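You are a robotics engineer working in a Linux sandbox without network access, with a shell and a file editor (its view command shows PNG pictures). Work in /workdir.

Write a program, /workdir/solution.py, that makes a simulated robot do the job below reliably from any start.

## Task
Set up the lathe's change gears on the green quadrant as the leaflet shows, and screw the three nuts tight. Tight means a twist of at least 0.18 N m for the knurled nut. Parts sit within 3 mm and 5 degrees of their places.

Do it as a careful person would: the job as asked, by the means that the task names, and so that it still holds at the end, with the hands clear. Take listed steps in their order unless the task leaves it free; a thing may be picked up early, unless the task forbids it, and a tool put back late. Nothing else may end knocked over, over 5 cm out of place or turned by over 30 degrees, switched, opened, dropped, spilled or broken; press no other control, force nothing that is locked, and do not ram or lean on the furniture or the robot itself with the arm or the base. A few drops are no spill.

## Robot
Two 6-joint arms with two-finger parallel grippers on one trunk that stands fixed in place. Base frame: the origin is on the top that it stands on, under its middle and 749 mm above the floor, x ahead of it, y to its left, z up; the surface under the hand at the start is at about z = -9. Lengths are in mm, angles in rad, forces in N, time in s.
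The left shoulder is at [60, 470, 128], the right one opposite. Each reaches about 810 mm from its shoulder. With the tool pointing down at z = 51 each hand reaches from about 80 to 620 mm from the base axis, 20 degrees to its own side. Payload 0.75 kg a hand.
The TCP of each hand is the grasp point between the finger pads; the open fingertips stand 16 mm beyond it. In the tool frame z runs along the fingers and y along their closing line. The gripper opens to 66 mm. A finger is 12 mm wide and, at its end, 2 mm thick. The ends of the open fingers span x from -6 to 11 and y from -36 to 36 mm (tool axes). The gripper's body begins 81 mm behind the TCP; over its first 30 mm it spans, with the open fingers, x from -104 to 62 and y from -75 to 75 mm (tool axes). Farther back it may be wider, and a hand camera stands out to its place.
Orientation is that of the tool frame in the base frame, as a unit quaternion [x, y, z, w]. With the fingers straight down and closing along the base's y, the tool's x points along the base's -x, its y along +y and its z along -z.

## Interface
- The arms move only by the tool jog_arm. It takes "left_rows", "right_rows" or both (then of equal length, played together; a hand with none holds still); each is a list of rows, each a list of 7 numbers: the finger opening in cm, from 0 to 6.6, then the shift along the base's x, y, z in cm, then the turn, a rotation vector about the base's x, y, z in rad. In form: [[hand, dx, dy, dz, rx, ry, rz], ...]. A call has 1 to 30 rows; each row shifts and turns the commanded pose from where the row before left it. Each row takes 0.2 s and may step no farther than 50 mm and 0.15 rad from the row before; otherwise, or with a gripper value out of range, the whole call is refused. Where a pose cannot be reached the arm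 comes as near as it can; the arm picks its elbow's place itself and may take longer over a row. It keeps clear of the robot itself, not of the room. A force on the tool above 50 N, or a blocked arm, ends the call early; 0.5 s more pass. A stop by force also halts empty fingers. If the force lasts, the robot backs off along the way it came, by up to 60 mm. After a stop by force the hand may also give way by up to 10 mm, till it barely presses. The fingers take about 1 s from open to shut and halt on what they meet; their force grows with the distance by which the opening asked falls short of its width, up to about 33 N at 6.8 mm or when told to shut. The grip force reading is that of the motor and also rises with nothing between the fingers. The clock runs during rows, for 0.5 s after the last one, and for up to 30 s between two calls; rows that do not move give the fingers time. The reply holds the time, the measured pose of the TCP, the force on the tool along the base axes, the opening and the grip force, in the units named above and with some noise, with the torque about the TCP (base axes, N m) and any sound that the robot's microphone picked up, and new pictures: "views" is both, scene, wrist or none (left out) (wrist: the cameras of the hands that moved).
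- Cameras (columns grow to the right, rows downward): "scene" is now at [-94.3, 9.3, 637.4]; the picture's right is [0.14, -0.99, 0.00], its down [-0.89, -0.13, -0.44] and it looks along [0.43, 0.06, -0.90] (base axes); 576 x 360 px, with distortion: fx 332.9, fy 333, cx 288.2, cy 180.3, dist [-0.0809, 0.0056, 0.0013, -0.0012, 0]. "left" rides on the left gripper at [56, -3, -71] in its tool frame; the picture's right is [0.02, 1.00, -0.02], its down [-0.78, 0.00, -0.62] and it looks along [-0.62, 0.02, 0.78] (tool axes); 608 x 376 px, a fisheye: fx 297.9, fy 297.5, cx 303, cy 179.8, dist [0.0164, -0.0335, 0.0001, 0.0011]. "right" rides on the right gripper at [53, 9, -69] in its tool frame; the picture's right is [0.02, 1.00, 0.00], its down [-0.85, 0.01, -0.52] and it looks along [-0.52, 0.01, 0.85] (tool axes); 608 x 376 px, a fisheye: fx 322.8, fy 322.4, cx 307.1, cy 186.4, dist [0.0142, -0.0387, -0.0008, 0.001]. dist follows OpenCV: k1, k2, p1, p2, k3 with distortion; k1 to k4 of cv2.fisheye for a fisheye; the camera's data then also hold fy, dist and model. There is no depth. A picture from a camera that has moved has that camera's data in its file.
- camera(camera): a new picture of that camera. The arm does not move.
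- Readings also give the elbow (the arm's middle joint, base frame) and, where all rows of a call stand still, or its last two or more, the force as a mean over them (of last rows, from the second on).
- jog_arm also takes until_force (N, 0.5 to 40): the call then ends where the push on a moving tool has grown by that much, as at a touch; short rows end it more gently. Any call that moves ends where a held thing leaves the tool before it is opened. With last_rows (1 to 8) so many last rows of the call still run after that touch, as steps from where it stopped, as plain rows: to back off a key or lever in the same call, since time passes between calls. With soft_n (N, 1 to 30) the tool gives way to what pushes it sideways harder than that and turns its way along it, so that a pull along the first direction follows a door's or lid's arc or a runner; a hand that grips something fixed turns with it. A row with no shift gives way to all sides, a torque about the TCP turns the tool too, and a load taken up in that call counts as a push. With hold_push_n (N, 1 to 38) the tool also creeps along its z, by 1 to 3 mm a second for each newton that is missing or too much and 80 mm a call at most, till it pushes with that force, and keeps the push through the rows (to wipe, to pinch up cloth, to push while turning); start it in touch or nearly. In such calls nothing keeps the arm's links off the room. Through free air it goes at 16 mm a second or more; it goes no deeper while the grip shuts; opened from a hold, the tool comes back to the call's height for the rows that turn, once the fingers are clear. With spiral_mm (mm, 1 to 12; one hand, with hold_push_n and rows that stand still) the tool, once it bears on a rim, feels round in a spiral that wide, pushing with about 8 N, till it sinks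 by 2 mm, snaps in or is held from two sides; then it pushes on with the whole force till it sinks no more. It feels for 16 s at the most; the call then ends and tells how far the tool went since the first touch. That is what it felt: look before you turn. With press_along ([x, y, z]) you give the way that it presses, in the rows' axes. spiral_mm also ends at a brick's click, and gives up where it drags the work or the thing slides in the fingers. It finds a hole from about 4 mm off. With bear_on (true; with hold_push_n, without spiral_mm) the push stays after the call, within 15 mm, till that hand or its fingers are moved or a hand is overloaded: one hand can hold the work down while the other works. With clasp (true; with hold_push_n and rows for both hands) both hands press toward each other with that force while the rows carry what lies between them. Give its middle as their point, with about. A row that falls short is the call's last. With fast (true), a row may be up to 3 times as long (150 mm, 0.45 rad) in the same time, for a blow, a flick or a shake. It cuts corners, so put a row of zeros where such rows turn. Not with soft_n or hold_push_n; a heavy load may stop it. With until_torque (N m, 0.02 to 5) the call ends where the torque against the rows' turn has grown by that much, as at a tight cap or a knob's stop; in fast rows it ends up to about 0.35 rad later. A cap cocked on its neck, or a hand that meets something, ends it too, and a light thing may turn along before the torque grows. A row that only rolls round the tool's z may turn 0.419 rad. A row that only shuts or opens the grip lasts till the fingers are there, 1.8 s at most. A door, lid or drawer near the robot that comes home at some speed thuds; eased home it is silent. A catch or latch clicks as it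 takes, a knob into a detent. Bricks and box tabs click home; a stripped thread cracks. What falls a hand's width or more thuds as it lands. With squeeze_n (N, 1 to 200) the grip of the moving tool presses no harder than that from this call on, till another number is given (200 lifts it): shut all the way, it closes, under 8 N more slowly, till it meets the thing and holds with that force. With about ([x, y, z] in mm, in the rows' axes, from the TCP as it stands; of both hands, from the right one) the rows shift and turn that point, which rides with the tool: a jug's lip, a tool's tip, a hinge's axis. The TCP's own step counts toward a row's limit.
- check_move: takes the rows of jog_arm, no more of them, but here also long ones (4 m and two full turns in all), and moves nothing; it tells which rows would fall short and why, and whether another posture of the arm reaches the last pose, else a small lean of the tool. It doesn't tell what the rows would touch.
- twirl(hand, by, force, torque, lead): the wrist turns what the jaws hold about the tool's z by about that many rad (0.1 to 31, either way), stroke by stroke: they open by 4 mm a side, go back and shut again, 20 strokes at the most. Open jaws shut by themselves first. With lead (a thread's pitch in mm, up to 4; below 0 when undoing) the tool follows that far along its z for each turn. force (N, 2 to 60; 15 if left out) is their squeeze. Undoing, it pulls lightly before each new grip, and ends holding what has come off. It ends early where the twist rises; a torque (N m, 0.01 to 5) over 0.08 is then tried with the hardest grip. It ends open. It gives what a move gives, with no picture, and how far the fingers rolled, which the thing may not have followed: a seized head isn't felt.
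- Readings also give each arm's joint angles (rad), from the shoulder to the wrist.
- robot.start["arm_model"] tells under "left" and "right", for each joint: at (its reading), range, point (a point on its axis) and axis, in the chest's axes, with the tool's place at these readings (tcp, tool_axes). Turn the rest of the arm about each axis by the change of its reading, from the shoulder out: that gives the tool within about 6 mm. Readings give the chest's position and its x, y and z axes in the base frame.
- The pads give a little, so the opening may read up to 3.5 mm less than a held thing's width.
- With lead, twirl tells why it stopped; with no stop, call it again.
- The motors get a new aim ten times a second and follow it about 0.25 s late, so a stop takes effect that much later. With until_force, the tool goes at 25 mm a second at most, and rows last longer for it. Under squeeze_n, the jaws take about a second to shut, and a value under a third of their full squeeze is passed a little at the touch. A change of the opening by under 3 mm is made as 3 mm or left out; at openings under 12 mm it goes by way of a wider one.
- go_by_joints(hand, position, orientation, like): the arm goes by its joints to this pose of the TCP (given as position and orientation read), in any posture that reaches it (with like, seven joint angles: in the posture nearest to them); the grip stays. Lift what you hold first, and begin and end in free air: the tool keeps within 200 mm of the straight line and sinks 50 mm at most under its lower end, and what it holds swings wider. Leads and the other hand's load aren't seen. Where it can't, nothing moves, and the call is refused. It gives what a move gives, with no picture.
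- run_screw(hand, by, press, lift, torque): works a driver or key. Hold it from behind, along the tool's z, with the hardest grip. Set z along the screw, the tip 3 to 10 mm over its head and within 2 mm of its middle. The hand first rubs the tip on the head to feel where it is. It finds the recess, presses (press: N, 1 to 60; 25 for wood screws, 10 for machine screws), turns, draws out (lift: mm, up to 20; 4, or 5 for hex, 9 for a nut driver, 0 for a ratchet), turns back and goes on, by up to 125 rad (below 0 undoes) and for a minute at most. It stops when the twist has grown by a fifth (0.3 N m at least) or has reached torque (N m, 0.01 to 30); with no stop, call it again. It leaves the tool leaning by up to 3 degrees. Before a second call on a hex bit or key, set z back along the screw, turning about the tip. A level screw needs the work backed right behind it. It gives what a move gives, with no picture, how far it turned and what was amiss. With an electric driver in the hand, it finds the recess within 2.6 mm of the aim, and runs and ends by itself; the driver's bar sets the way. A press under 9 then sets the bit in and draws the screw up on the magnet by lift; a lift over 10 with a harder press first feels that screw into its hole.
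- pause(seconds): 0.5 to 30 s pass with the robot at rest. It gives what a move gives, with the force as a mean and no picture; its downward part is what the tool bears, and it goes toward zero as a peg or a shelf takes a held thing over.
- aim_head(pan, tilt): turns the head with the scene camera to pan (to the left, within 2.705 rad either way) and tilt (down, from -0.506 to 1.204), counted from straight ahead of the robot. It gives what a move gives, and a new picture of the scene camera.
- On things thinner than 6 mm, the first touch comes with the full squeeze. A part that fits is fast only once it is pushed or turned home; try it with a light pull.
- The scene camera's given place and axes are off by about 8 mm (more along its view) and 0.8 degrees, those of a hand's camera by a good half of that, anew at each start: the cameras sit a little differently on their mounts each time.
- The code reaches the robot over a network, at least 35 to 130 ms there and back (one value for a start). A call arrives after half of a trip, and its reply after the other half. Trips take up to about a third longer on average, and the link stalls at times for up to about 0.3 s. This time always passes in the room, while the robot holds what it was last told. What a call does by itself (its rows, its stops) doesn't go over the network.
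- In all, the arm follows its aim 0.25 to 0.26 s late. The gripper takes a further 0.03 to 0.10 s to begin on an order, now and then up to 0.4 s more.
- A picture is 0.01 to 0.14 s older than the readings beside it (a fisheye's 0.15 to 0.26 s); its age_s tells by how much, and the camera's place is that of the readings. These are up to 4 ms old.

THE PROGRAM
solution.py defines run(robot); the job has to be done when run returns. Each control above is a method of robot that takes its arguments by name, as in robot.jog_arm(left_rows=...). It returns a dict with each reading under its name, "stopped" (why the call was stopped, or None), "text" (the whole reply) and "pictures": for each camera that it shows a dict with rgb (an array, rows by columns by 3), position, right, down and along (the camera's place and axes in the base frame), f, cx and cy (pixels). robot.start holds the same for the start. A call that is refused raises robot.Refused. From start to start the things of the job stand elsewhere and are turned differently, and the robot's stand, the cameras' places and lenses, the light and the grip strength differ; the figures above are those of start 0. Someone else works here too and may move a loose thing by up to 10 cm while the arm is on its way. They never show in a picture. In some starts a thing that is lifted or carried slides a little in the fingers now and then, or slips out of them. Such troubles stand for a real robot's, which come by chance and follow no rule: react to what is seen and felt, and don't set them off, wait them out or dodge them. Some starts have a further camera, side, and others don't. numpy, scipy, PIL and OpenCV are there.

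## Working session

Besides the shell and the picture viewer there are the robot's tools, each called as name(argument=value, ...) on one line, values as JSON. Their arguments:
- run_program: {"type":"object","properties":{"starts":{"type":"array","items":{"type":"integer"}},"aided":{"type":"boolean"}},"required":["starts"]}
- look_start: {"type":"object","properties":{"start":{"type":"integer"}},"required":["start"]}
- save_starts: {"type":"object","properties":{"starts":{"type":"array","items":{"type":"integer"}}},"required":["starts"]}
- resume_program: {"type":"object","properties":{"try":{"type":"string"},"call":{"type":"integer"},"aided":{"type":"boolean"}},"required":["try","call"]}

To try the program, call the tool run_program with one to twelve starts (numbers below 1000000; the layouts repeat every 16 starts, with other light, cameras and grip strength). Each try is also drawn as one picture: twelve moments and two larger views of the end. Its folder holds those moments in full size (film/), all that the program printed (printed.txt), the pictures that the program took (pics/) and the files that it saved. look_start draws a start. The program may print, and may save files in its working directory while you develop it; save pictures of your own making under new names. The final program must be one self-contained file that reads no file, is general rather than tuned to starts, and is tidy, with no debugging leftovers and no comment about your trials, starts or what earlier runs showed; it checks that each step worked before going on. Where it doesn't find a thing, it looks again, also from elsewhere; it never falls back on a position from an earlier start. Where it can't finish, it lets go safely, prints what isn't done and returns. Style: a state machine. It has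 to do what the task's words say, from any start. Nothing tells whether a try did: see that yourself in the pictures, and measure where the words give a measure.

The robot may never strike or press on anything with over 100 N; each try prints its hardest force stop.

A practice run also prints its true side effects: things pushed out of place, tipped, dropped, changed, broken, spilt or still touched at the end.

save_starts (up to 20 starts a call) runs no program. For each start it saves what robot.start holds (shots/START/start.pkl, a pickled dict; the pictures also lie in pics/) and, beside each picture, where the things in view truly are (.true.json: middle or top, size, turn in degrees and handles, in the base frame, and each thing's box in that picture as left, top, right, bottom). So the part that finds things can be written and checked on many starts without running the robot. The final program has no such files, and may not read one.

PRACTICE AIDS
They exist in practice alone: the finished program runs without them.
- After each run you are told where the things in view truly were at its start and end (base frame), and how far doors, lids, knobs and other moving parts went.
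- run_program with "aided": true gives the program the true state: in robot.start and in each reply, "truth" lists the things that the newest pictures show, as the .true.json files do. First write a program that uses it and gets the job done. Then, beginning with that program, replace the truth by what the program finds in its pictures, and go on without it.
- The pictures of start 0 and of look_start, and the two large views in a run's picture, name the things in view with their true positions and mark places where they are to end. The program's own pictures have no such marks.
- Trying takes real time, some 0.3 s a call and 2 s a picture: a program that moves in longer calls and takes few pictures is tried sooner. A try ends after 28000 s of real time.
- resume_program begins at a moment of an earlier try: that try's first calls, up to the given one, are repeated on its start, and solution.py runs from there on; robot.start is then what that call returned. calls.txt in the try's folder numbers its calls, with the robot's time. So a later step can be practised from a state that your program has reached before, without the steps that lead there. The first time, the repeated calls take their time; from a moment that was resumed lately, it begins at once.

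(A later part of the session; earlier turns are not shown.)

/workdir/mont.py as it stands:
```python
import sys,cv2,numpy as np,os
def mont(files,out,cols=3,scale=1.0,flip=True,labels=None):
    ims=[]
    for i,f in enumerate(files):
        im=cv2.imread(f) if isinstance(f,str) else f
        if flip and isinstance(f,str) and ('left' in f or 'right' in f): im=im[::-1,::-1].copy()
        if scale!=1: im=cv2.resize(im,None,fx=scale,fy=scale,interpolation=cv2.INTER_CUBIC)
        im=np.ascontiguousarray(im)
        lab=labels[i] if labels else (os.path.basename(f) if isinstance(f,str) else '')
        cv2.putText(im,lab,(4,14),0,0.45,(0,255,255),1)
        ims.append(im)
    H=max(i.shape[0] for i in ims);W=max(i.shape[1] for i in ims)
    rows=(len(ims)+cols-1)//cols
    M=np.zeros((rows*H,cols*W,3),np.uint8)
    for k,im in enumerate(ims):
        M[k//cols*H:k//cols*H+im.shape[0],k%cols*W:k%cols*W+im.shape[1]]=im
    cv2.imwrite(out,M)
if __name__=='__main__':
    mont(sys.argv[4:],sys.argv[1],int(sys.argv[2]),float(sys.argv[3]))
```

View /workdir/view/a.png

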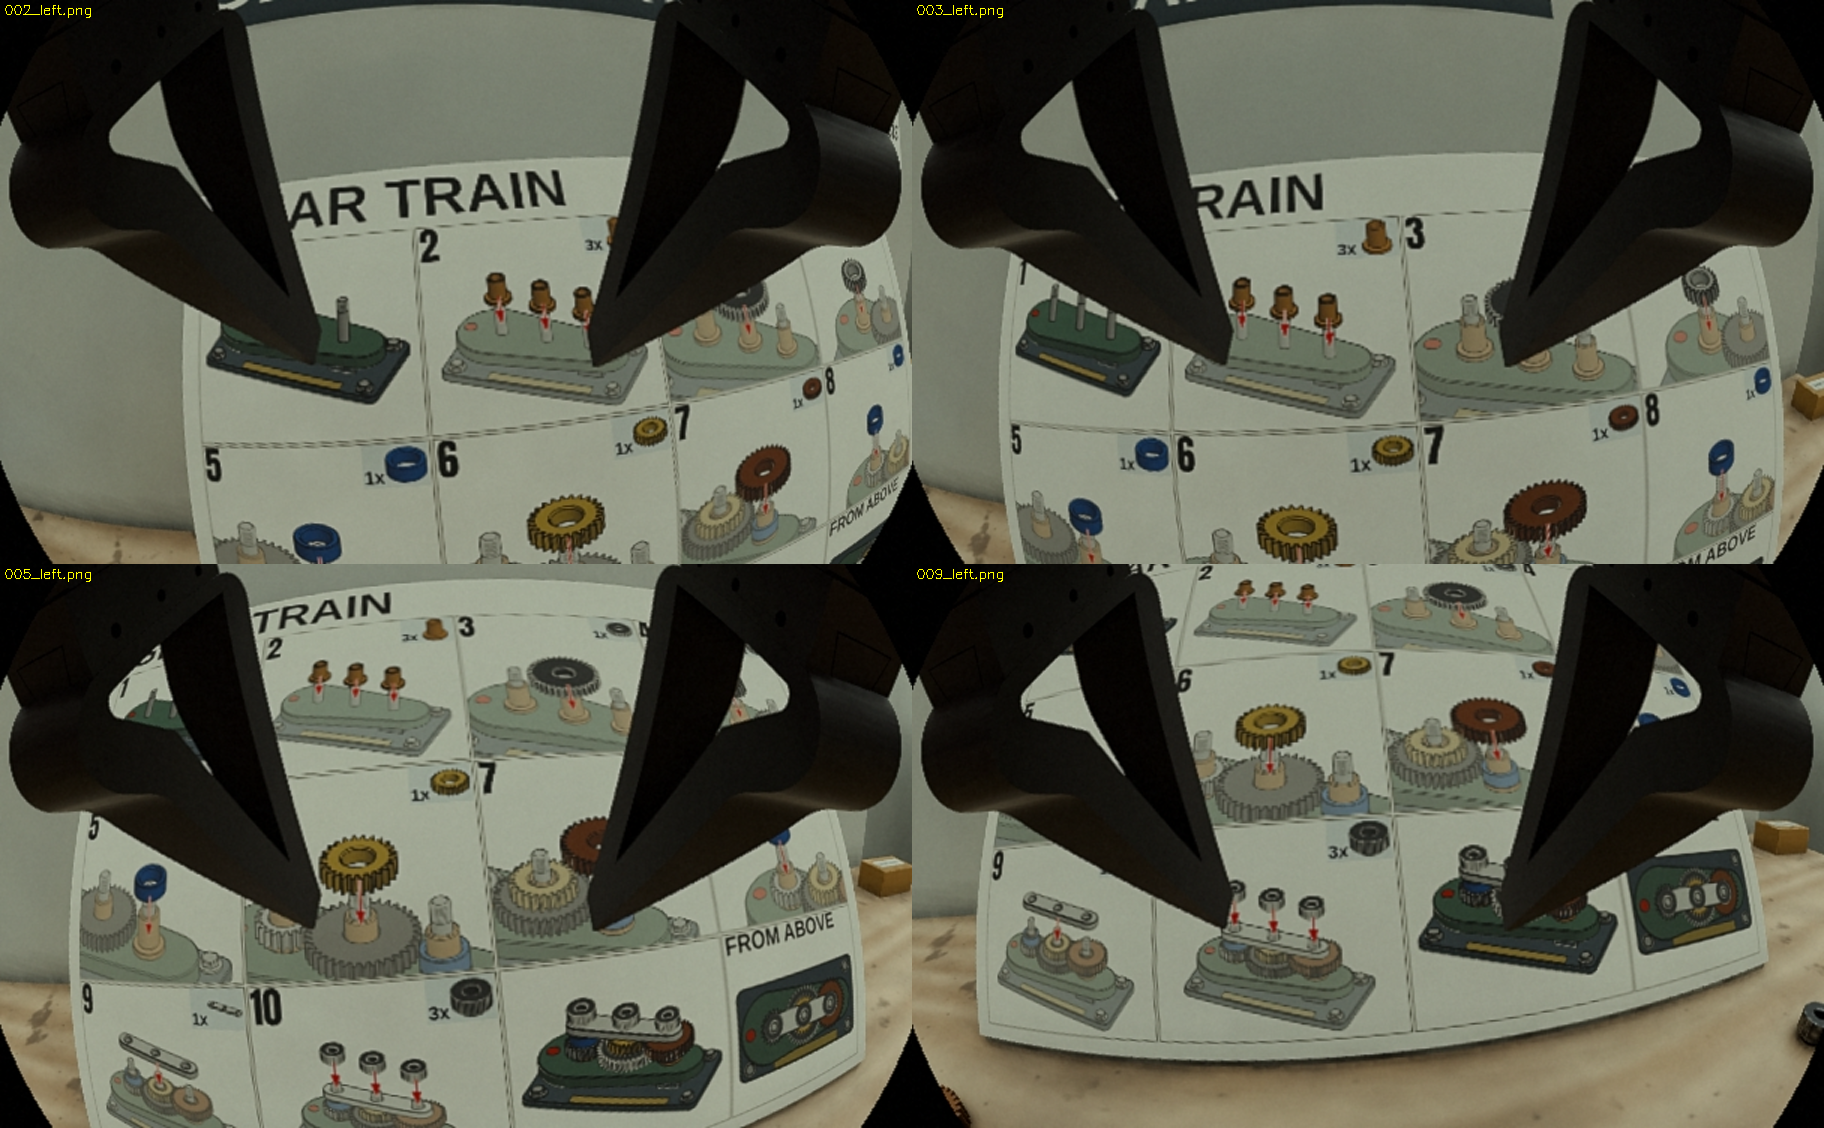

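View /workdir/view/b.png

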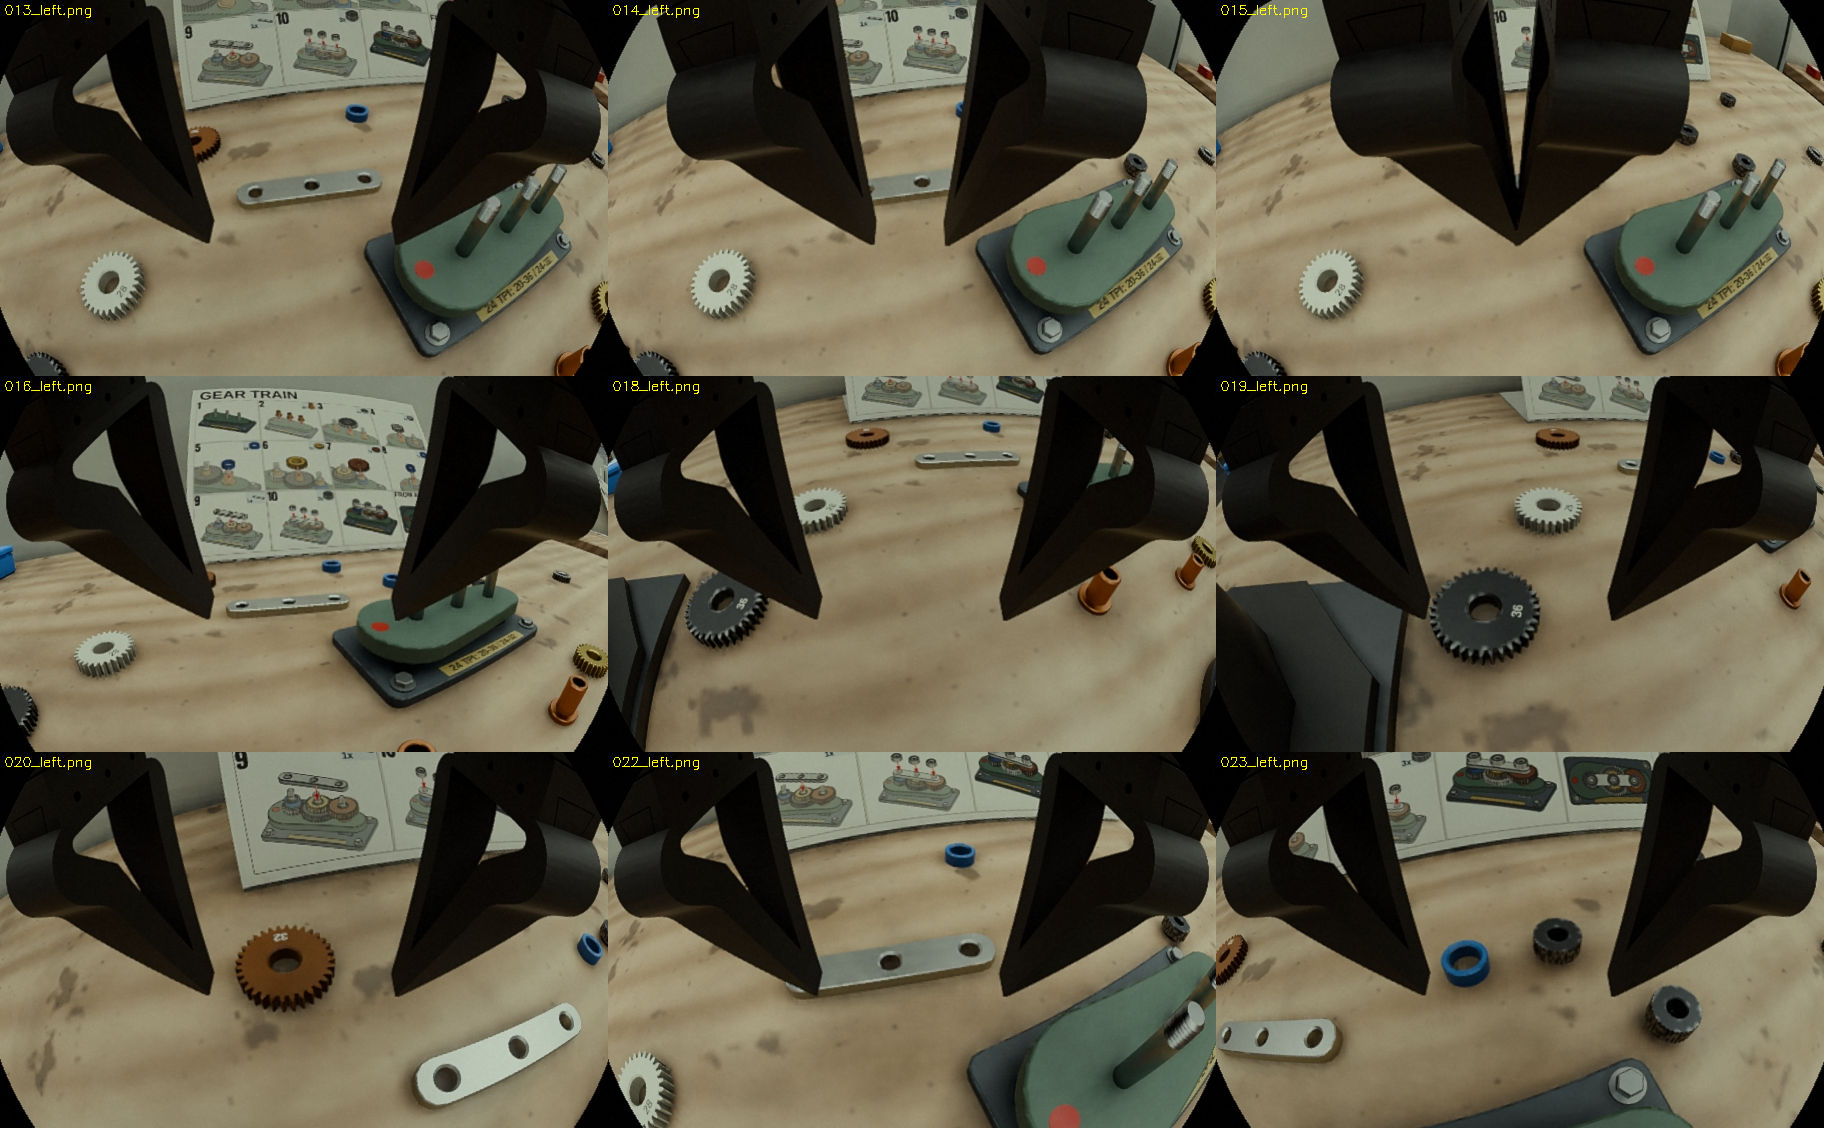

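```bash
cd /workdir
cat > dev.py <<'EOF'
import numpy as np, pickle, cv2
from scipy.spatial.transform import Rotation as Ro
DOWN=np.diag([-1.,1,-1])
def rot(v): return Ro.from_rotvec(v).as_matrix()
def rv(R): return Ro.from_matrix(R).as_rotvec()
Rx=lambda a:rot([a,0,0]); Ry=lambda a:rot([0,a,0]); Rz=lambda a:rot([0,0,a])
def T(R=np.eye(3),p=(0,0,0)):
    M=np.eye(4); M[:3,:3]=R; M[:3,3]=p; return M
def inv(M): return T(M[:3,:3].T,-M[:3,:3].T@M[:3,3])
def ortho(R):
    u,_,v=np.linalg.svd(R); return u@v
def tool(r,h): return T(Ro.from_quat(r[h+'_orientation']).as_matrix(),r[h+'_position'])
def cam(p): return T(ortho(np.array([p['right'],p['down'],p['along']]).T),p['position'])
J=[0,1,3,4,5,6]
def joints(r,h): return np.array(r[h+'_joint angles'])[J]
class Kin:
    def __init__(s,start,h):
        m=start['arm_model'][h]; c=np.array(start['chest position'])
        s.q0=np.array(m['at'])[J]; s.pt=np.array(m['point'])[J]+c
        a=np.array(m['axis'])[J]; s.ax=a/np.linalg.norm(a,axis=1)[:,None]
        s.rng=np.array(m['range'])[J]
        s.T0=T(ortho(np.array(m['tool_axes']).T),np.array(m['tcp'])+c)
    def fk(s,q,full=False):
        M=np.eye(4); P=[];A=[]
        for i in range(6):
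            P.append(M[:3,:3]@s.pt[i]+M[:3,3]);A.append(M[:3,:3]@s.ax[i])
            R=cv2.Rodrigues(s.ax[i]*(q[i]-s.q0[i]))[0]
            M=M@T(R,s.pt[i]-R@s.pt[i])
        M=M@s.T0
        return (M,np.array(P),np.array(A)) if full else M
    def jac(s,q):
        M,P,A=s.fk(q,True)
        return M,np.vstack([np.cross(A,M[:3,3]-P).T,A.T])
    def ik(s,G,q):
        q=np.array(q,float)
        for i in range(60):
            M,Jc=s.jac(q)
            e=np.r_[G[:3,3]-M[:3,3],rv(G[:3,:3]@M[:3,:3].T)]
            W=np.r_[1,1,1,200,200,200]
            if np.abs(e*W).max()<0.01: return q,True
            A=Jc*W[:,None]
            d=np.linalg.solve(A.T@A+25*np.eye(6),A.T@(e*W))
            q=np.clip(q+d*min(1,0.3/np.abs(d).max()),s.rng[:,0],s.rng[:,1])
        return q,np.abs(e*W).max()<0.5
def proj(p,X):
    "camera-frame points -> pixels"
    X=np.asarray(X,float); k=p['dist']
    if p['model']=='fisheye':
        r=np.hypot(X[...,0],X[...,1]); th=np.arctan2(r,X[...,2]); t2=th*th
        g=th*(1+t2*(k[0]+t2*(k[1]+t2*(k[2]+t2*k[3]))))/np.maximum(r,1e-9)
        x,y=X[...,0]*g,X[...,1]*g
        bad=th>1.25
    else:
        z=np.maximum(X[...,2],1e-6); a,b=X[...,0]/z,X[...,1]/z; r2=a*a+b*b
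        g=1+r2*(k[0]+r2*(k[1]+r2*k[4]))
        x=a*g+2*k[2]*a*b+k[3]*(r2+2*a*a); y=b*g+k[2]*(r2+2*b*b)+2*k[3]*a*b
        bad=r2>2.6
    u=np.stack([p['f']*x+p['cx'],p['fy']*y+p['cy']],-1); u[bad]=-1e4
    return u
def unproj(p,u):
    u=np.asarray(u,float); k=p['dist']
    x=(u[...,0]-p['cx'])/p['f']; y=(u[...,1]-p['cy'])/p['fy']
    if p['model']=='fisheye':
        rd=np.hypot(x,y); th=rd.copy()
        for _ in range(12):
            t2=th*th; th=np.minimum(rd/(1+t2*(k[0]+t2*(k[1]+t2*(k[2]+t2*k[3])))),1.45)
        g=np.sin(th)/np.maximum(rd,1e-9)
        return np.stack([x*g,y*g,np.cos(th)],-1)
    a,b=x.copy(),y.copy()
    for _ in range(15):
        r2=a*a+b*b; g=1+r2*(k[0]+r2*(k[1]+r2*k[4]))
        a,b=(x-2*k[2]*a*b-k[3]*(r2+2*a*a))/g,(y-k[2]*(r2+2*b*b)-2*k[3]*a*b)/g
    d=np.stack([a,b,np.ones_like(a)],-1); return d/np.linalg.norm(d,axis=-1,keepdims=True)
def ap(M,X): return np.asarray(X)@M[:3,:3].T+M[:3,3]
class Rig:
    def __init__(s,robot):
        s.robot=robot; s.r=robot.start; s.log=[dict(robot.start)]
        s.kin={h:Kin(robot.start,h) for h in('left','right')}
        s.cmd={h:tool(s.r,h) for h in('left','right')}; s.w={'left':6.6,'right':6.6}
    def path(s,h,Gs,w=None,tag='',step=35,**kw):
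        if w is not None: s.w[h]=w
        rows=[]; C=s.cmd[h]
        for G in Gs:
            d=G[:3,3]-C[:3,3]; v=rv(G[:3,:3]@C[:3,:3].T)
            n=int(max(1,np.ceil(np.linalg.norm(d)/step),np.ceil(np.linalg.norm(v)/0.13)))
            rows+=[[float(x) for x in [s.w[h],*(d/n/10),*(v/n)]]]*n; C=G
        while len(rows)>30:
            s.robot.jog_arm(**{h+'_rows':rows[:30]}); rows=rows[30:]
        s.r=s.robot.jog_arm(**{h+'_rows':rows},**kw); s.cmd[h]=C
        s.log.append(dict(s.r,cmd=C,hand=h,tag=tag))
        return s.r
    def go(s,h,G,still=2,**kw):
        q,ok=s.kin[h].ik(G,joints(s.r,h))
        if not ok or q[2]<0.2: print('skip',h,G[:3,3]); return None
        return s.path(h,[G]*(1+still),**kw)
    def save(s): pickle.dump(s.log,open('log.pkl','wb'))
EOF
cat > solution.py <<'EOF'
import sys; sys.path.insert(0,'/workdir')
from dev import *
def run(robot):
    g=Rig(robot); rs=np.random.RandomState(1)
    g.go('right',T(DOWN,[300,-430,250])); g.go('left',T(DOWN,[300,430,250]),views='scene')
    for pan,tilt in[(0,1.1),(0,0.75)]:
        g.log.append(dict(robot.aim_head(pan=pan,tilt=tilt),tag='head'))
    for h,sg in(('left',1),('right',-1)):
        P=[(300,250,150,0),(380,150,120,-.5),(300,100,130,-1.57),(250,20,130,-1.57),(260,-20,100,-1.57),(260,20,100,0),(250,0,160,.8),(260,20,110,-2.4),(200,100,80,-1),(140,200,80,-1.2),(100,230,150,-1.57),(230,250,60,-.8),(330,300,70,-.3),(400,250,70,-1.2),(350,50,80,-1),(250,50,200,-1.57)]
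        for x,y,z,a in P:
            g.go(h,T(rot(np.r_[rs.randn(2)*0.06,0])@Rz(a*sg)@DOWN,[x,y*sg,z]),views='wrist',tag='cal')
        G=T(Rz(-1.57*sg)@DOWN,[260,20*sg,100])
        g.go(h,G,views='wrist',tag='base')
        for ax in range(3):
            for k,d in enumerate([1,2,3,4,6,8,10,9,8,7,6,4,2,0]):
                H=G.copy(); H[ax,3]+=d
                g.go(h,H,still=0,tag=f'step{ax}',**({'views':'wrist'} if k in(3,6,10,13) else {}))
        g.go(h,T(DOWN,[300,430*sg,250]))
    g.save()
EOF
```

```text
(no output)
```

run_program(starts=[0,1,3,9])

```text
start 0: the program ran to its end; ended at 154 s after 122 calls; force stops 0; side effects: none; picture: runs/004_start0/film.png
truly, at the start (base frame, mm): steel change gear middle [325.0, -265.0, -4.0], turned -83.0 degrees; iron change gear middle [143.0, 320.0, -4.0], turned -15.0 degrees; brass change gear middle [153.0, -89.0, -4.0], turned -74.0 degrees; fibre change gear middle [374.0, 235.0, -4.0], turned 95.0 degrees; gear bush middle [128.0, -15.0, 3.0], turned -51.0 degrees; gear bush middle [19.0, 196.0, 3.0], turned -174.0 degrees; gear bush middle [125.0, 98.0, 3.0], turned -96.0 degrees; spacer collar middle [409.0, 75.0, -4.0], turned -26.0 degrees; spacer collar middle [351.0, 17.0, -4.0], turned -72.0 degrees; tie bar middle [305.0, 134.0, -5.0], turned 94.0 degrees; knurled nut middle [358.0, -30.0, -2.0], turned 124.0 degrees; knurled nut middle [442.0, -158.0, -2.0], turned -57.0 degrees; knurled nut middle [308.0, -74.0, -2.0], turned 43.0 degrees; nylon change gear middle [229.0, 272.0, -4.0], turned -26.0 degrees; leaflet middle [580.0, 56.0, 131.0], turned -81.0 degrees
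truly, at the end (base frame, mm): steel change gear middle [325.0, -265.0, -4.0], turned -83.0 degrees; iron change gear middle [143.0, 320.0, -4.0], turned -15.0 degrees; brass change gear middle [153.0, -89.0, -4.0], turned -74.0 degrees; fibre change gear middle [374.0, 235.0, -4.0], turned 95.0 degrees; gear bush middle [128.0, -15.0, 3.0], turned -51.0 degrees; gear bush middle [125.0, 98.0, 3.0], turned -96.0 degrees; spacer collar middle [409.0, 75.0, -4.0], turned -26.0 degrees; spacer collar middle [351.0, 17.0, -4.0], turned -72.0 degrees; tie bar middle [305.0, 134.0, -5.0], turned 94.0 degrees; knurled nut middle [358.0, -30.0, -2.0], turned 124.0 degrees; knurled nut middle [442.0, -158.0, -2.0], turned -57.0 degrees; knurled nut middle [308.0, -74.0, -2.0], turned 43.0 degrees; nylon change gear middle [229.0, 272.0, -4.0], turned -26.0 degrees; tool box middle [444.0, 706.0, 17.0], turned -99.0 degrees
skip left [260.  20. 110.]
skip right [260. -20. 110.]

start 1: the program ran to its end; ended at 147 s after 122 calls; force stops 0; side effects: none; picture: runs/004_start1/film.png
truly, at the start (base frame, mm): steel change gear middle [239.0, -228.0, 1.0], turned -130.0 degrees; iron change gear middle [220.0, 102.0, 1.0], turned -72.0 degrees; brass change gear middle [314.0, -243.0, 1.0], turned 7.0 degrees; fibre change gear middle [337.0, -137.0, 1.0], turned -138.0 degrees; gear bush middle [47.0, 171.0, 9.0], turned -91.0 degrees; gear bush middle [417.0, 135.0, 9.0], turned 9.0 degrees; gear bush middle [232.0, 274.0, 9.0], turned -107.0 degrees; spacer collar middle [292.0, 101.0, 1.0], turned -92.0 degrees; spacer collar middle [183.0, -4.0, 1.0], turned 54.0 degrees; tie bar middle [363.0, -21.0, 0.0], turned -121.0 degrees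; knurled nut middle [91.0, -80.0, 3.0], turned -120.0 degrees; knurled nut middle [312.0, -369.0, 3.0], turned -129.0 degrees; knurled nut middle [231.0, -332.0, 3.0], turned -143.0 degrees; nylon change gear middle [441.0, 192.0, 1.0], turned -44.0 degrees; leaflet middle [583.0, -127.0, 134.0], turned -109.0 degrees
truly, at the end (base frame, mm): steel change gear middle [239.0, -228.0, 1.0], turned -130.0 degrees; iron change gear middle [220.0, 102.0, 1.0], turned -72.0 degrees; brass change gear middle [314.0, -243.0, 1.0], turned 7.0 degrees; fibre change gear middle [337.0, -137.0, 1.0], turned -138.0 degrees; gear bush middle [47.0, 171.0, 9.0], turned -91.0 degrees; gear bush middle [417.0, 135.0, 9.0], turned 9.0 degrees; gear bush middle [232.0, 274.0, 9.0], turned -107.0 degrees; spacer collar middle [292.0, 101.0, 1.0], turned -92.0 degrees; spacer collar middle [183.0, -4.0, 1.0], turned 54.0 degrees; tie bar middle [363.0, -21.0, 0.0], turned -121.0 degrees; knurled nut middle [91.0, -80.0, 3.0], turned -120.0 degrees; knurled nut middle [312.0, -369.0, 3.0], turned -129.0 degrees; knurled nut middle [231.0, -332.0, 3.0], turned -143.0 degrees; nylon change gear middle [441.0, 192.0, 1.0], turned -44.0 degrees; small carton middle [508.0, -647.0, 19.0], turned -45.0 degrees; leaflet middle [583.0, -127.0, 134.0], turned -109.0 degrees
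skip left [260.  20. 110.]
skip right [260. -20. 110.]

start 3: the program ran to its end; ended at 152 s after 122 calls; force stops 0; side effects: none; picture: runs/004_start3/film.png
truly, at the start (base frame, mm): steel change gear middle [192.0, -15.0, 1.0], turned -47.0 degrees; iron change gear middle [-33.0, 201.0, 1.0], turned 141.0 degrees; brass change gear middle [231.0, -77.0, 1.0], turned 153.0 degrees; fibre change gear middle [189.0, 162.0, 1.0], turned 40.0 degrees; gear bush middle [155.0, 263.0, 8.0], turned -37.0 degrees; gear bush middle [324.0, 160.0, 8.0], turned 118.0 degrees; gear bush middle [240.0, 280.0, 8.0], turned -144.0 degrees; spacer collar middle [413.0, -27.0, 1.0], turned 52.0 degrees; spacer collar middle [330.0, 29.0, 1.0], turned -63.0 degrees; tie bar middle [99.0, 117.0, 0.0], turned -7.0 degrees; knurled nut middle [108.0, -23.0, 3.0], turned -50.0 degrees; knurled nut middle [154.0, -171.0, 3.0], turned 177.0 degrees; knurled nut middle [374.0, -207.0, 3.0], turned 65.0 degrees; nylon change gear middle [353.0, 342.0, 1.0], turned -113.0 degrees; leaflet middle [596.0, 95.0, 133.0], turned -80.0 degrees
truly, at the end (base frame, mm): steel change gear middle [192.0, -15.0, 1.0], turned -47.0 degrees; brass change gear middle [231.0, -77.0, 1.0], turned 153.0 degrees; fibre change gear middle [189.0, 162.0, 1.0], turned 40.0 degrees; gear bush middle [155.0, 263.0, 8.0], turned -37.0 degrees; gear bush middle [324.0, 160.0, 8.0], turned 118.0 degrees; gear bush middle [240.0, 280.0, 8.0], turned -144.0 degrees; spacer collar middle [413.0, -27.0, 1.0], turned 52.0 degrees; spacer collar middle [330.0, 29.0, 1.0], turned -63.0 degrees; tie bar middle [99.0, 117.0, 0.0], turned -7.0 degrees; knurled nut middle [108.0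, -23.0, 3.0], turned -50.0 degrees; knurled nut middle [154.0, -171.0, 3.0], turned 177.0 degrees; knurled nut middle [374.0, -207.0, 3.0], turned 65.0 degrees; nylon change gear middle [353.0, 342.0, 1.0], turned -113.0 degrees; tool box middle [512.0, 661.0, 22.0], turned -92.0 degrees
skip left [260.  20. 110.]
skip right [260. -20. 110.]

start 9: the program ran to its end; ended at 157 s after 122 calls; force stops 0; side effects: none; picture: runs/004_start9/film.png
truly, at the start (base frame, mm): steel change gear middle [248.0, -172.0, -2.0], turned 144.0 degrees; iron change gear middle [362.0, 221.0, -2.0], turned 176.0 degrees; brass change gear middle [178.0, 40.0, -2.0], turned -140.0 degrees; fibre change gear middle [98.0, -191.0, -2.0], turned 147.0 degrees; gear bush middle [506.0, 278.0, 6.0], turned 92.0 degrees; gear bush middle [210.0, 324.0, 6.0], turned 41.0 degrees; gear bush middle [352.0, 156.0, 6.0], turned -156.0 degrees; spacer collar middle [280.0, 312.0, -2.0], turned -35.0 degrees; spacer collar middle [361.0, 104.0, -2.0], turned 173.0 degrees; tie bar middle [413.0, -33.0, -3.0], turned 179.0 degrees; knurled nut middle [143.0, 108.0, 0.0], turned -170.0 degrees; knurled nut middle [75.0, 102.0, 0.0], turned -84.0 degrees; knurled nut middle [194.0, 214.0, 0.0], turned 170.0 degrees; nylon change gear middle [400.0, 315.0, -2.0], turned -129.0 degrees; leaflet middle [634.0, 125.0, 130.0], turned -98.0 degrees
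truly, at the end (base frame, mm): steel change gear middle [248.0, -172.0, -2.0], turned 144.0 degrees; iron change gear middle [362.0, 221.0, -2.0], turned 176.0 degrees; brass change gear middle [178.0, 40.0, -2.0], turned -140.0 degrees; fibre change gear middle [98.0, -191.0, -2.0], turned 147.0 degrees; gear bush middle [506.0, 278.0, 6.0], turned 92.0 degrees; gear bush middle [210.0, 324.0, 6.0], turned 41.0 degrees; gear bush middle [352.0, 156.0, 6.0], turned -156.0 degrees; spacer collar middle [280.0, 312.0, -2.0], turned -35.0 degrees; spacer collar middle [361.0, 104.0, -2.0], turned 173.0 degrees; tie bar middle [413.0, -33.0, -3.0], turned 179.0 degrees; knurled nut middle [143.0, 108.0, 0.0], turned -170.0 degrees; knurled nut middle [75.0, 102.0, 0.0], turned -84.0 degrees; knurled nut middle [194.0, 214.0, 0.0], turned 170.0 degrees; nylon change gear middle [400.0, 315.0, -2.0], turned -129.0 degrees; small carton middle [542.0, -490.0, 9.0], turned -127.0 degrees
skip left [260.  20. 110.]
skip right [260. -20. 110.]
```

```bash
cd /workdir; cat > an1.py <<'EOF'
from dev import *
from mont import mont
np.set_printoptions(precision=1,suppress=True,linewidth=200)
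L=pickle.load(open('runs/004_start0/log.pkl','rb'))
h='left';K=Kin(L[0],h)
print(K.pt,K.ax)
for r in L:
    if r.get('hand')==h and r['tag'][:4] in('step','base'):
        q=joints(r,h); M=tool(r,h); qc,_=K.ik(r['cmd'],q)
        print(r['tag'],r['cmd'][:3,3],M[:3,3],'dq mrad',(q-qc)*1e3,'fk-read',K.fk(q)[:3,3]-M[:3,3],r[h+'_force'])
ims=[r['pictures'][h]['rgb'][::-1,::-1,::-1].copy() for r in L if r.get('hand')==h and r['tag']=='cal']
mont(ims[:12],'view/a.png',3)
EOF
python3 an1.py
```

```text
[[ 60.  470.2  80. ]
 [ 60.  470.2 128. ]
 [107.8 414.3 424.9]
 [235.2 265.5 465. ]
 [298.8 191.  485.1]
 [297.4 192.8 380.4]] [[ 0.   0.  -1. ]
 [ 0.8  0.7  0. ]
 [ 0.8  0.7  0. ]
 [-0.6  0.7 -0.2]
 [ 0.8  0.7  0. ]
 [ 0.  -0.   1. ]]
base [260.  20. 100.] [259.6  22.3 103.1] dq mrad [ -9.7  -4.3  -1.8  21.3  16.  -10. ] fk-read [-0.1  0.3 -0.4] [-0.6, 0.1, 1.3]
step0 [261.  20. 100.] [259.4  22.3 102. ] dq mrad [-7.9 -3.8  0.7 21.3 15.  -8.1] fk-read [ 0.1  0.3 -0.3] [-0.7, 1.3, 0.2]
step0 [262.  20. 100.] [259.4  22.3 101.6] dq mrad [-6.  -5.3  3.2 21.3 14.  -7.3] fk-read [0.1 0.3 0.1] [-1.3, 1.7, 0.5]
step0 [263.  20. 100.] [260.1  22.8 100.7] dq mrad [-6.2 -5.8  5.7 21.3 12.9 -7.4] fk-read [0.3 0.3 0.6] [-1.8, 2.5, -0.6]
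step0 [264.  20. 100.] [260.5  23.1  98.7] dq mrad [-4.3 -3.3  8.3 21.3 11.9 -5.6] fk-read [-0.2  0.1  0.6] [-2.5, 3.8, -0.6]
step0 [266.  20. 100.] [261.8  23.8  98.6] dq mrad [-3.7 -4.4 13.4 21.3 11.8 -5.9] fk-read [-0.3  0.4 -0.3] [-1.7, 3.8, -1.2]
step0 [268.  20. 100.] [263.7  23.8  98.2] dq mrad [-4.  -2.5 13.6 21.3 11.7 -5.3] fk-read [-0.1  0.5 -0.9] [-2.7, 3.9, -0.4]
step0 [270.  20. 100.] [265.6  23.5  97.7] dq mrad [-3.3 -2.6 13.9 21.3 10.5 -5.6] fk-read [-0.3  0.5 -0.4] [-2.7, 5.0, -0.8]
step0 [269.  20. 100.] [265.6  23.5  97.7] dq mrad [-5.2 -1.  11.2 21.3 11.6 -7.4] fk-read [-0.3  0.5 -0.4] [-1.8, 3.4, -1.8]
step0 [268.  20. 100.] [265.6  23.5  97.7] dq mrad [-7.   0.5  8.6 21.3 12.7 -9.3] fk-read [-0.3  0.5 -0.4] [-0.7, 1.7, 0.3]
step0 [267.  20. 100.] [265.6  23.5  97.8] dq mrad [ -8.8   2.1   6.   21.3  13.8 -11.1] fk-read [-0.3  0.5 -0.5] [-0.8, 2.1, 0.0]
step0 [266.  20. 100.] [265.6  23.6  97.8] dq mrad [-10.7   3.6   3.4  21.3  14.8 -12.9] fk-read [-0.3  0.4 -0.5] [-0.3, 0.8, 0.4]
step0 [264.  20. 100.] [265.4  22.7  97.9] dq mrad [-12.3   6.7  -1.8  21.3  11.9 -14.6] fk-read [-0.5 -0.  -0.6] [0.7, -1.3, 1.0]
step0 [262.  20. 100.] [263.8  21.6  97.6] dq mrad [-13.    9.7  -6.8  21.3  12.  -14.3] fk-read [-0.1  0.1 -0.3] [1.2, -2.4, 1.2]
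step0 [260.  20. 100.] [261.6  21.   96.7] dq mrad [-12.7  11.7  -8.8  21.3  13.  -15. ] fk-read [0.1 0.4 0.2] [1.5, -2.1, 0.4]
step1 [260.  21. 100.] [260.9  22.6  94.3] dq mrad [-11.9  16.   -5.4  21.3  13.2 -14.2] fk-read [-0.1  0.6 -0.5] [1.4, -3.5, 0.1]
step1 [260.  22. 100.] [260.1  24.   92. ] dq mrad [-11.1  19.3  -4.   21.3  11.5 -13.3] fk-read [ 0.3  0.2 -0.2] [2.2, -4.3, 0.3]
step1 [260.  23. 100.] [259.8  24.9  90.2] dq mrad [-10.2  22.7  -4.5  21.3  12.7 -12.5] fk-read [0.1 0.3 0.1] [3.3, -4.1, 0.6]
step1 [260.  24. 100.] [259.8  25.   90. ] dq mrad [ -9.4  26.   -8.1  21.3  14.9 -11.7] fk-read [-0.1  0.7 -0.2] [1.4, -5.5, 0.2]
step1 [260.  26. 100.] [259.2  27.1  89.8] dq mrad [ -7.7  25.5  -7.   21.3  13.3 -10. ] fk-read [-0.2  0.2 -0.1] [2.6, -4.6, -0.5]
step1 [260.  28. 100.] [258.3  28.7  89.7] dq mrad [-6.  27.  -8.8 21.3 14.6 -8.3] fk-read [-0.   0.1 -0.2] [3.2, -4.8, -0.5]
step1 [260.  30. 100.] [257.5  30.9  91.2] dq mrad [-4.3 21.5 -5.5 21.3 14.8 -6.6] fk-read [-0.3  0.2  0.1] [1.7, -4.4, -0.1]
step1 [260.  29. 100.] [257.4  31.   91.1] dq mrad [-5.2 18.3 -0.2 21.3 12.7 -7.5] fk-read [-0.2  0.1  0.2] [1.0, -3.7, -0.7]
step1 [260.  28. 100.] [257.4  31.   91.1] dq mrad [-6.  15.   5.2 21.3 10.6 -8.3] fk-read [-0.2  0.1  0.2] [0.7, -0.3, 0.1]
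step1 [260.  27. 100.] [257.3  31.3  91.1] dq mrad [-6.9 11.8 10.6 21.3 10.4 -9.2] fk-read [-0.2  0.2  0.2] [-0.3, 1.4, -1.2]
step1 [260.  26. 100.] [257.6  30.5  92.9] dq mrad [ -7.7   8.5  11.   21.3  10.3 -10. ] fk-read [-0.1  0.1 -0.1] [-0.8, 2.6, -1.2]
step1 [260.  24. 100.] [258.1  29.   95. ] dq mrad [ -9.4   2.   15.   21.3   8.9 -11.7] fk-read [-0.1  0.4 -0.2] [-1.3, 2.6, -1.6]
step1 [260.  22. 100.] [258.9  27.3  97.5] dq mrad [-11.1  -4.7  15.   21.3   8.5 -13.3] fk-read [-0.   0.2  0.5] [-1.9, 4.3, -1.5]
step1 [260.  20. 100.] [260.   24.8  97.4] dq mrad [-12.7  -1.3  10.2  21.3   9.  -15. ] fk-read [0.1 0.  0.3] [-0.7, 3.8, -0.3]
step2 [260.  20. 101.] [259.9  25.   97.4] dq mrad [-12.7  -0.6  12.3  21.3   8.1 -15. ] fk-read [0.  0.2 0.4] [-1.6, 4.1, -0.9]
step2 [260.  20. 102.] [259.9  24.7  99.1] dq mrad [-12.7   0.2   9.5  21.3  10.2 -15. ] fk-read [0.1 0.2 0.1] [-1.4, 3.7, 0.4]
step2 [260.  20. 103.] [259.7  25.2  99.1] dq mrad [-12.7   0.9  11.6  21.3   9.3 -15. ] fk-read [0.2 0.1 0.1] [-1.5, 3.0, -1.0]
step2 [260.  20. 104.] [259.9  24.8 100.7] dq mrad [-12.7   1.6   8.8  21.3  11.4 -15. ] fk-read [ 0.1  0.2 -0. ] [-1.7, 3.7, -0.7]
step2 [260.  20. 106.] [260.5  24.  102.9] dq mrad [-12.7   3.    6.3  21.3  12.5 -15. ] fk-read [-0.3  0.6 -0.1] [-1.2, 3.7, -0.8]
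step2 [260.  20. 108.] [260.4  24.4 103.8] dq mrad [-12.7   4.4   6.8  21.3  11.7 -15. ] fk-read [-0.2  0.2  0.1] [-1.2, 4.2, -1.5]
step2 [260.  20. 110.] [260.2  24.8 104.2] dq mrad [-12.7   5.7  10.3  21.3   9.8 -15. ] fk-read [-0.3  0.3  0.1] [-1.6, 3.2, -1.2]
step2 [260.  20. 109.] [260.2  24.8 104.2] dq mrad [-12.7   5.1   8.   21.3  12.7 -15. ] fk-read [-0.3  0.3  0.1] [-0.8, 2.0, -0.9]
step2 [260.  20. 108.] [260.4  24.3 104.2] dq mrad [-12.7   4.4   5.8  21.3  11.7 -15. ] fk-read [-0.1  0.1  0. ] [-0.5, 1.4, -0.1]
step2 [260.  20. 107.] [260.5  24.  104.1] dq mrad [-12.7   3.7   3.5  21.3  14.6 -15. ] fk-read [-0.2  0.4  0.1] [-1.0, 1.4, 0.0]
step2 [260.  20. 106.] [260.8  23.4 104.1] dq mrad [-12.7   3.    1.3  21.3  12.5 -15. ] fk-read [-0.1  0.1  0.1] [0.2, 0.1, 1.0]
step2 [260.  20. 104.] [261.3  22.1 103.3] dq mrad [-12.7   1.6  -0.2  21.3   9.4 -15. ] fk-read [-0.2  0.4  0. ] [1.0, -2.0, 0.3]
step2 [260.  20. 102.] [261.3  21.9 103. ] dq mrad [-12.7   0.2  -4.5  21.3  14.2 -15. ] fk-read [-0.1  0.4  0.3] [0.0, -1.1, 0.8]
step2 [260.  20. 100.] [261.   21.9 101.2] dq mrad [-12.7  -1.3  -1.8  21.3  11.  -15. ] fk-read [0.2 0.5 0. ] [0.3, 0.0, 1.3]
```

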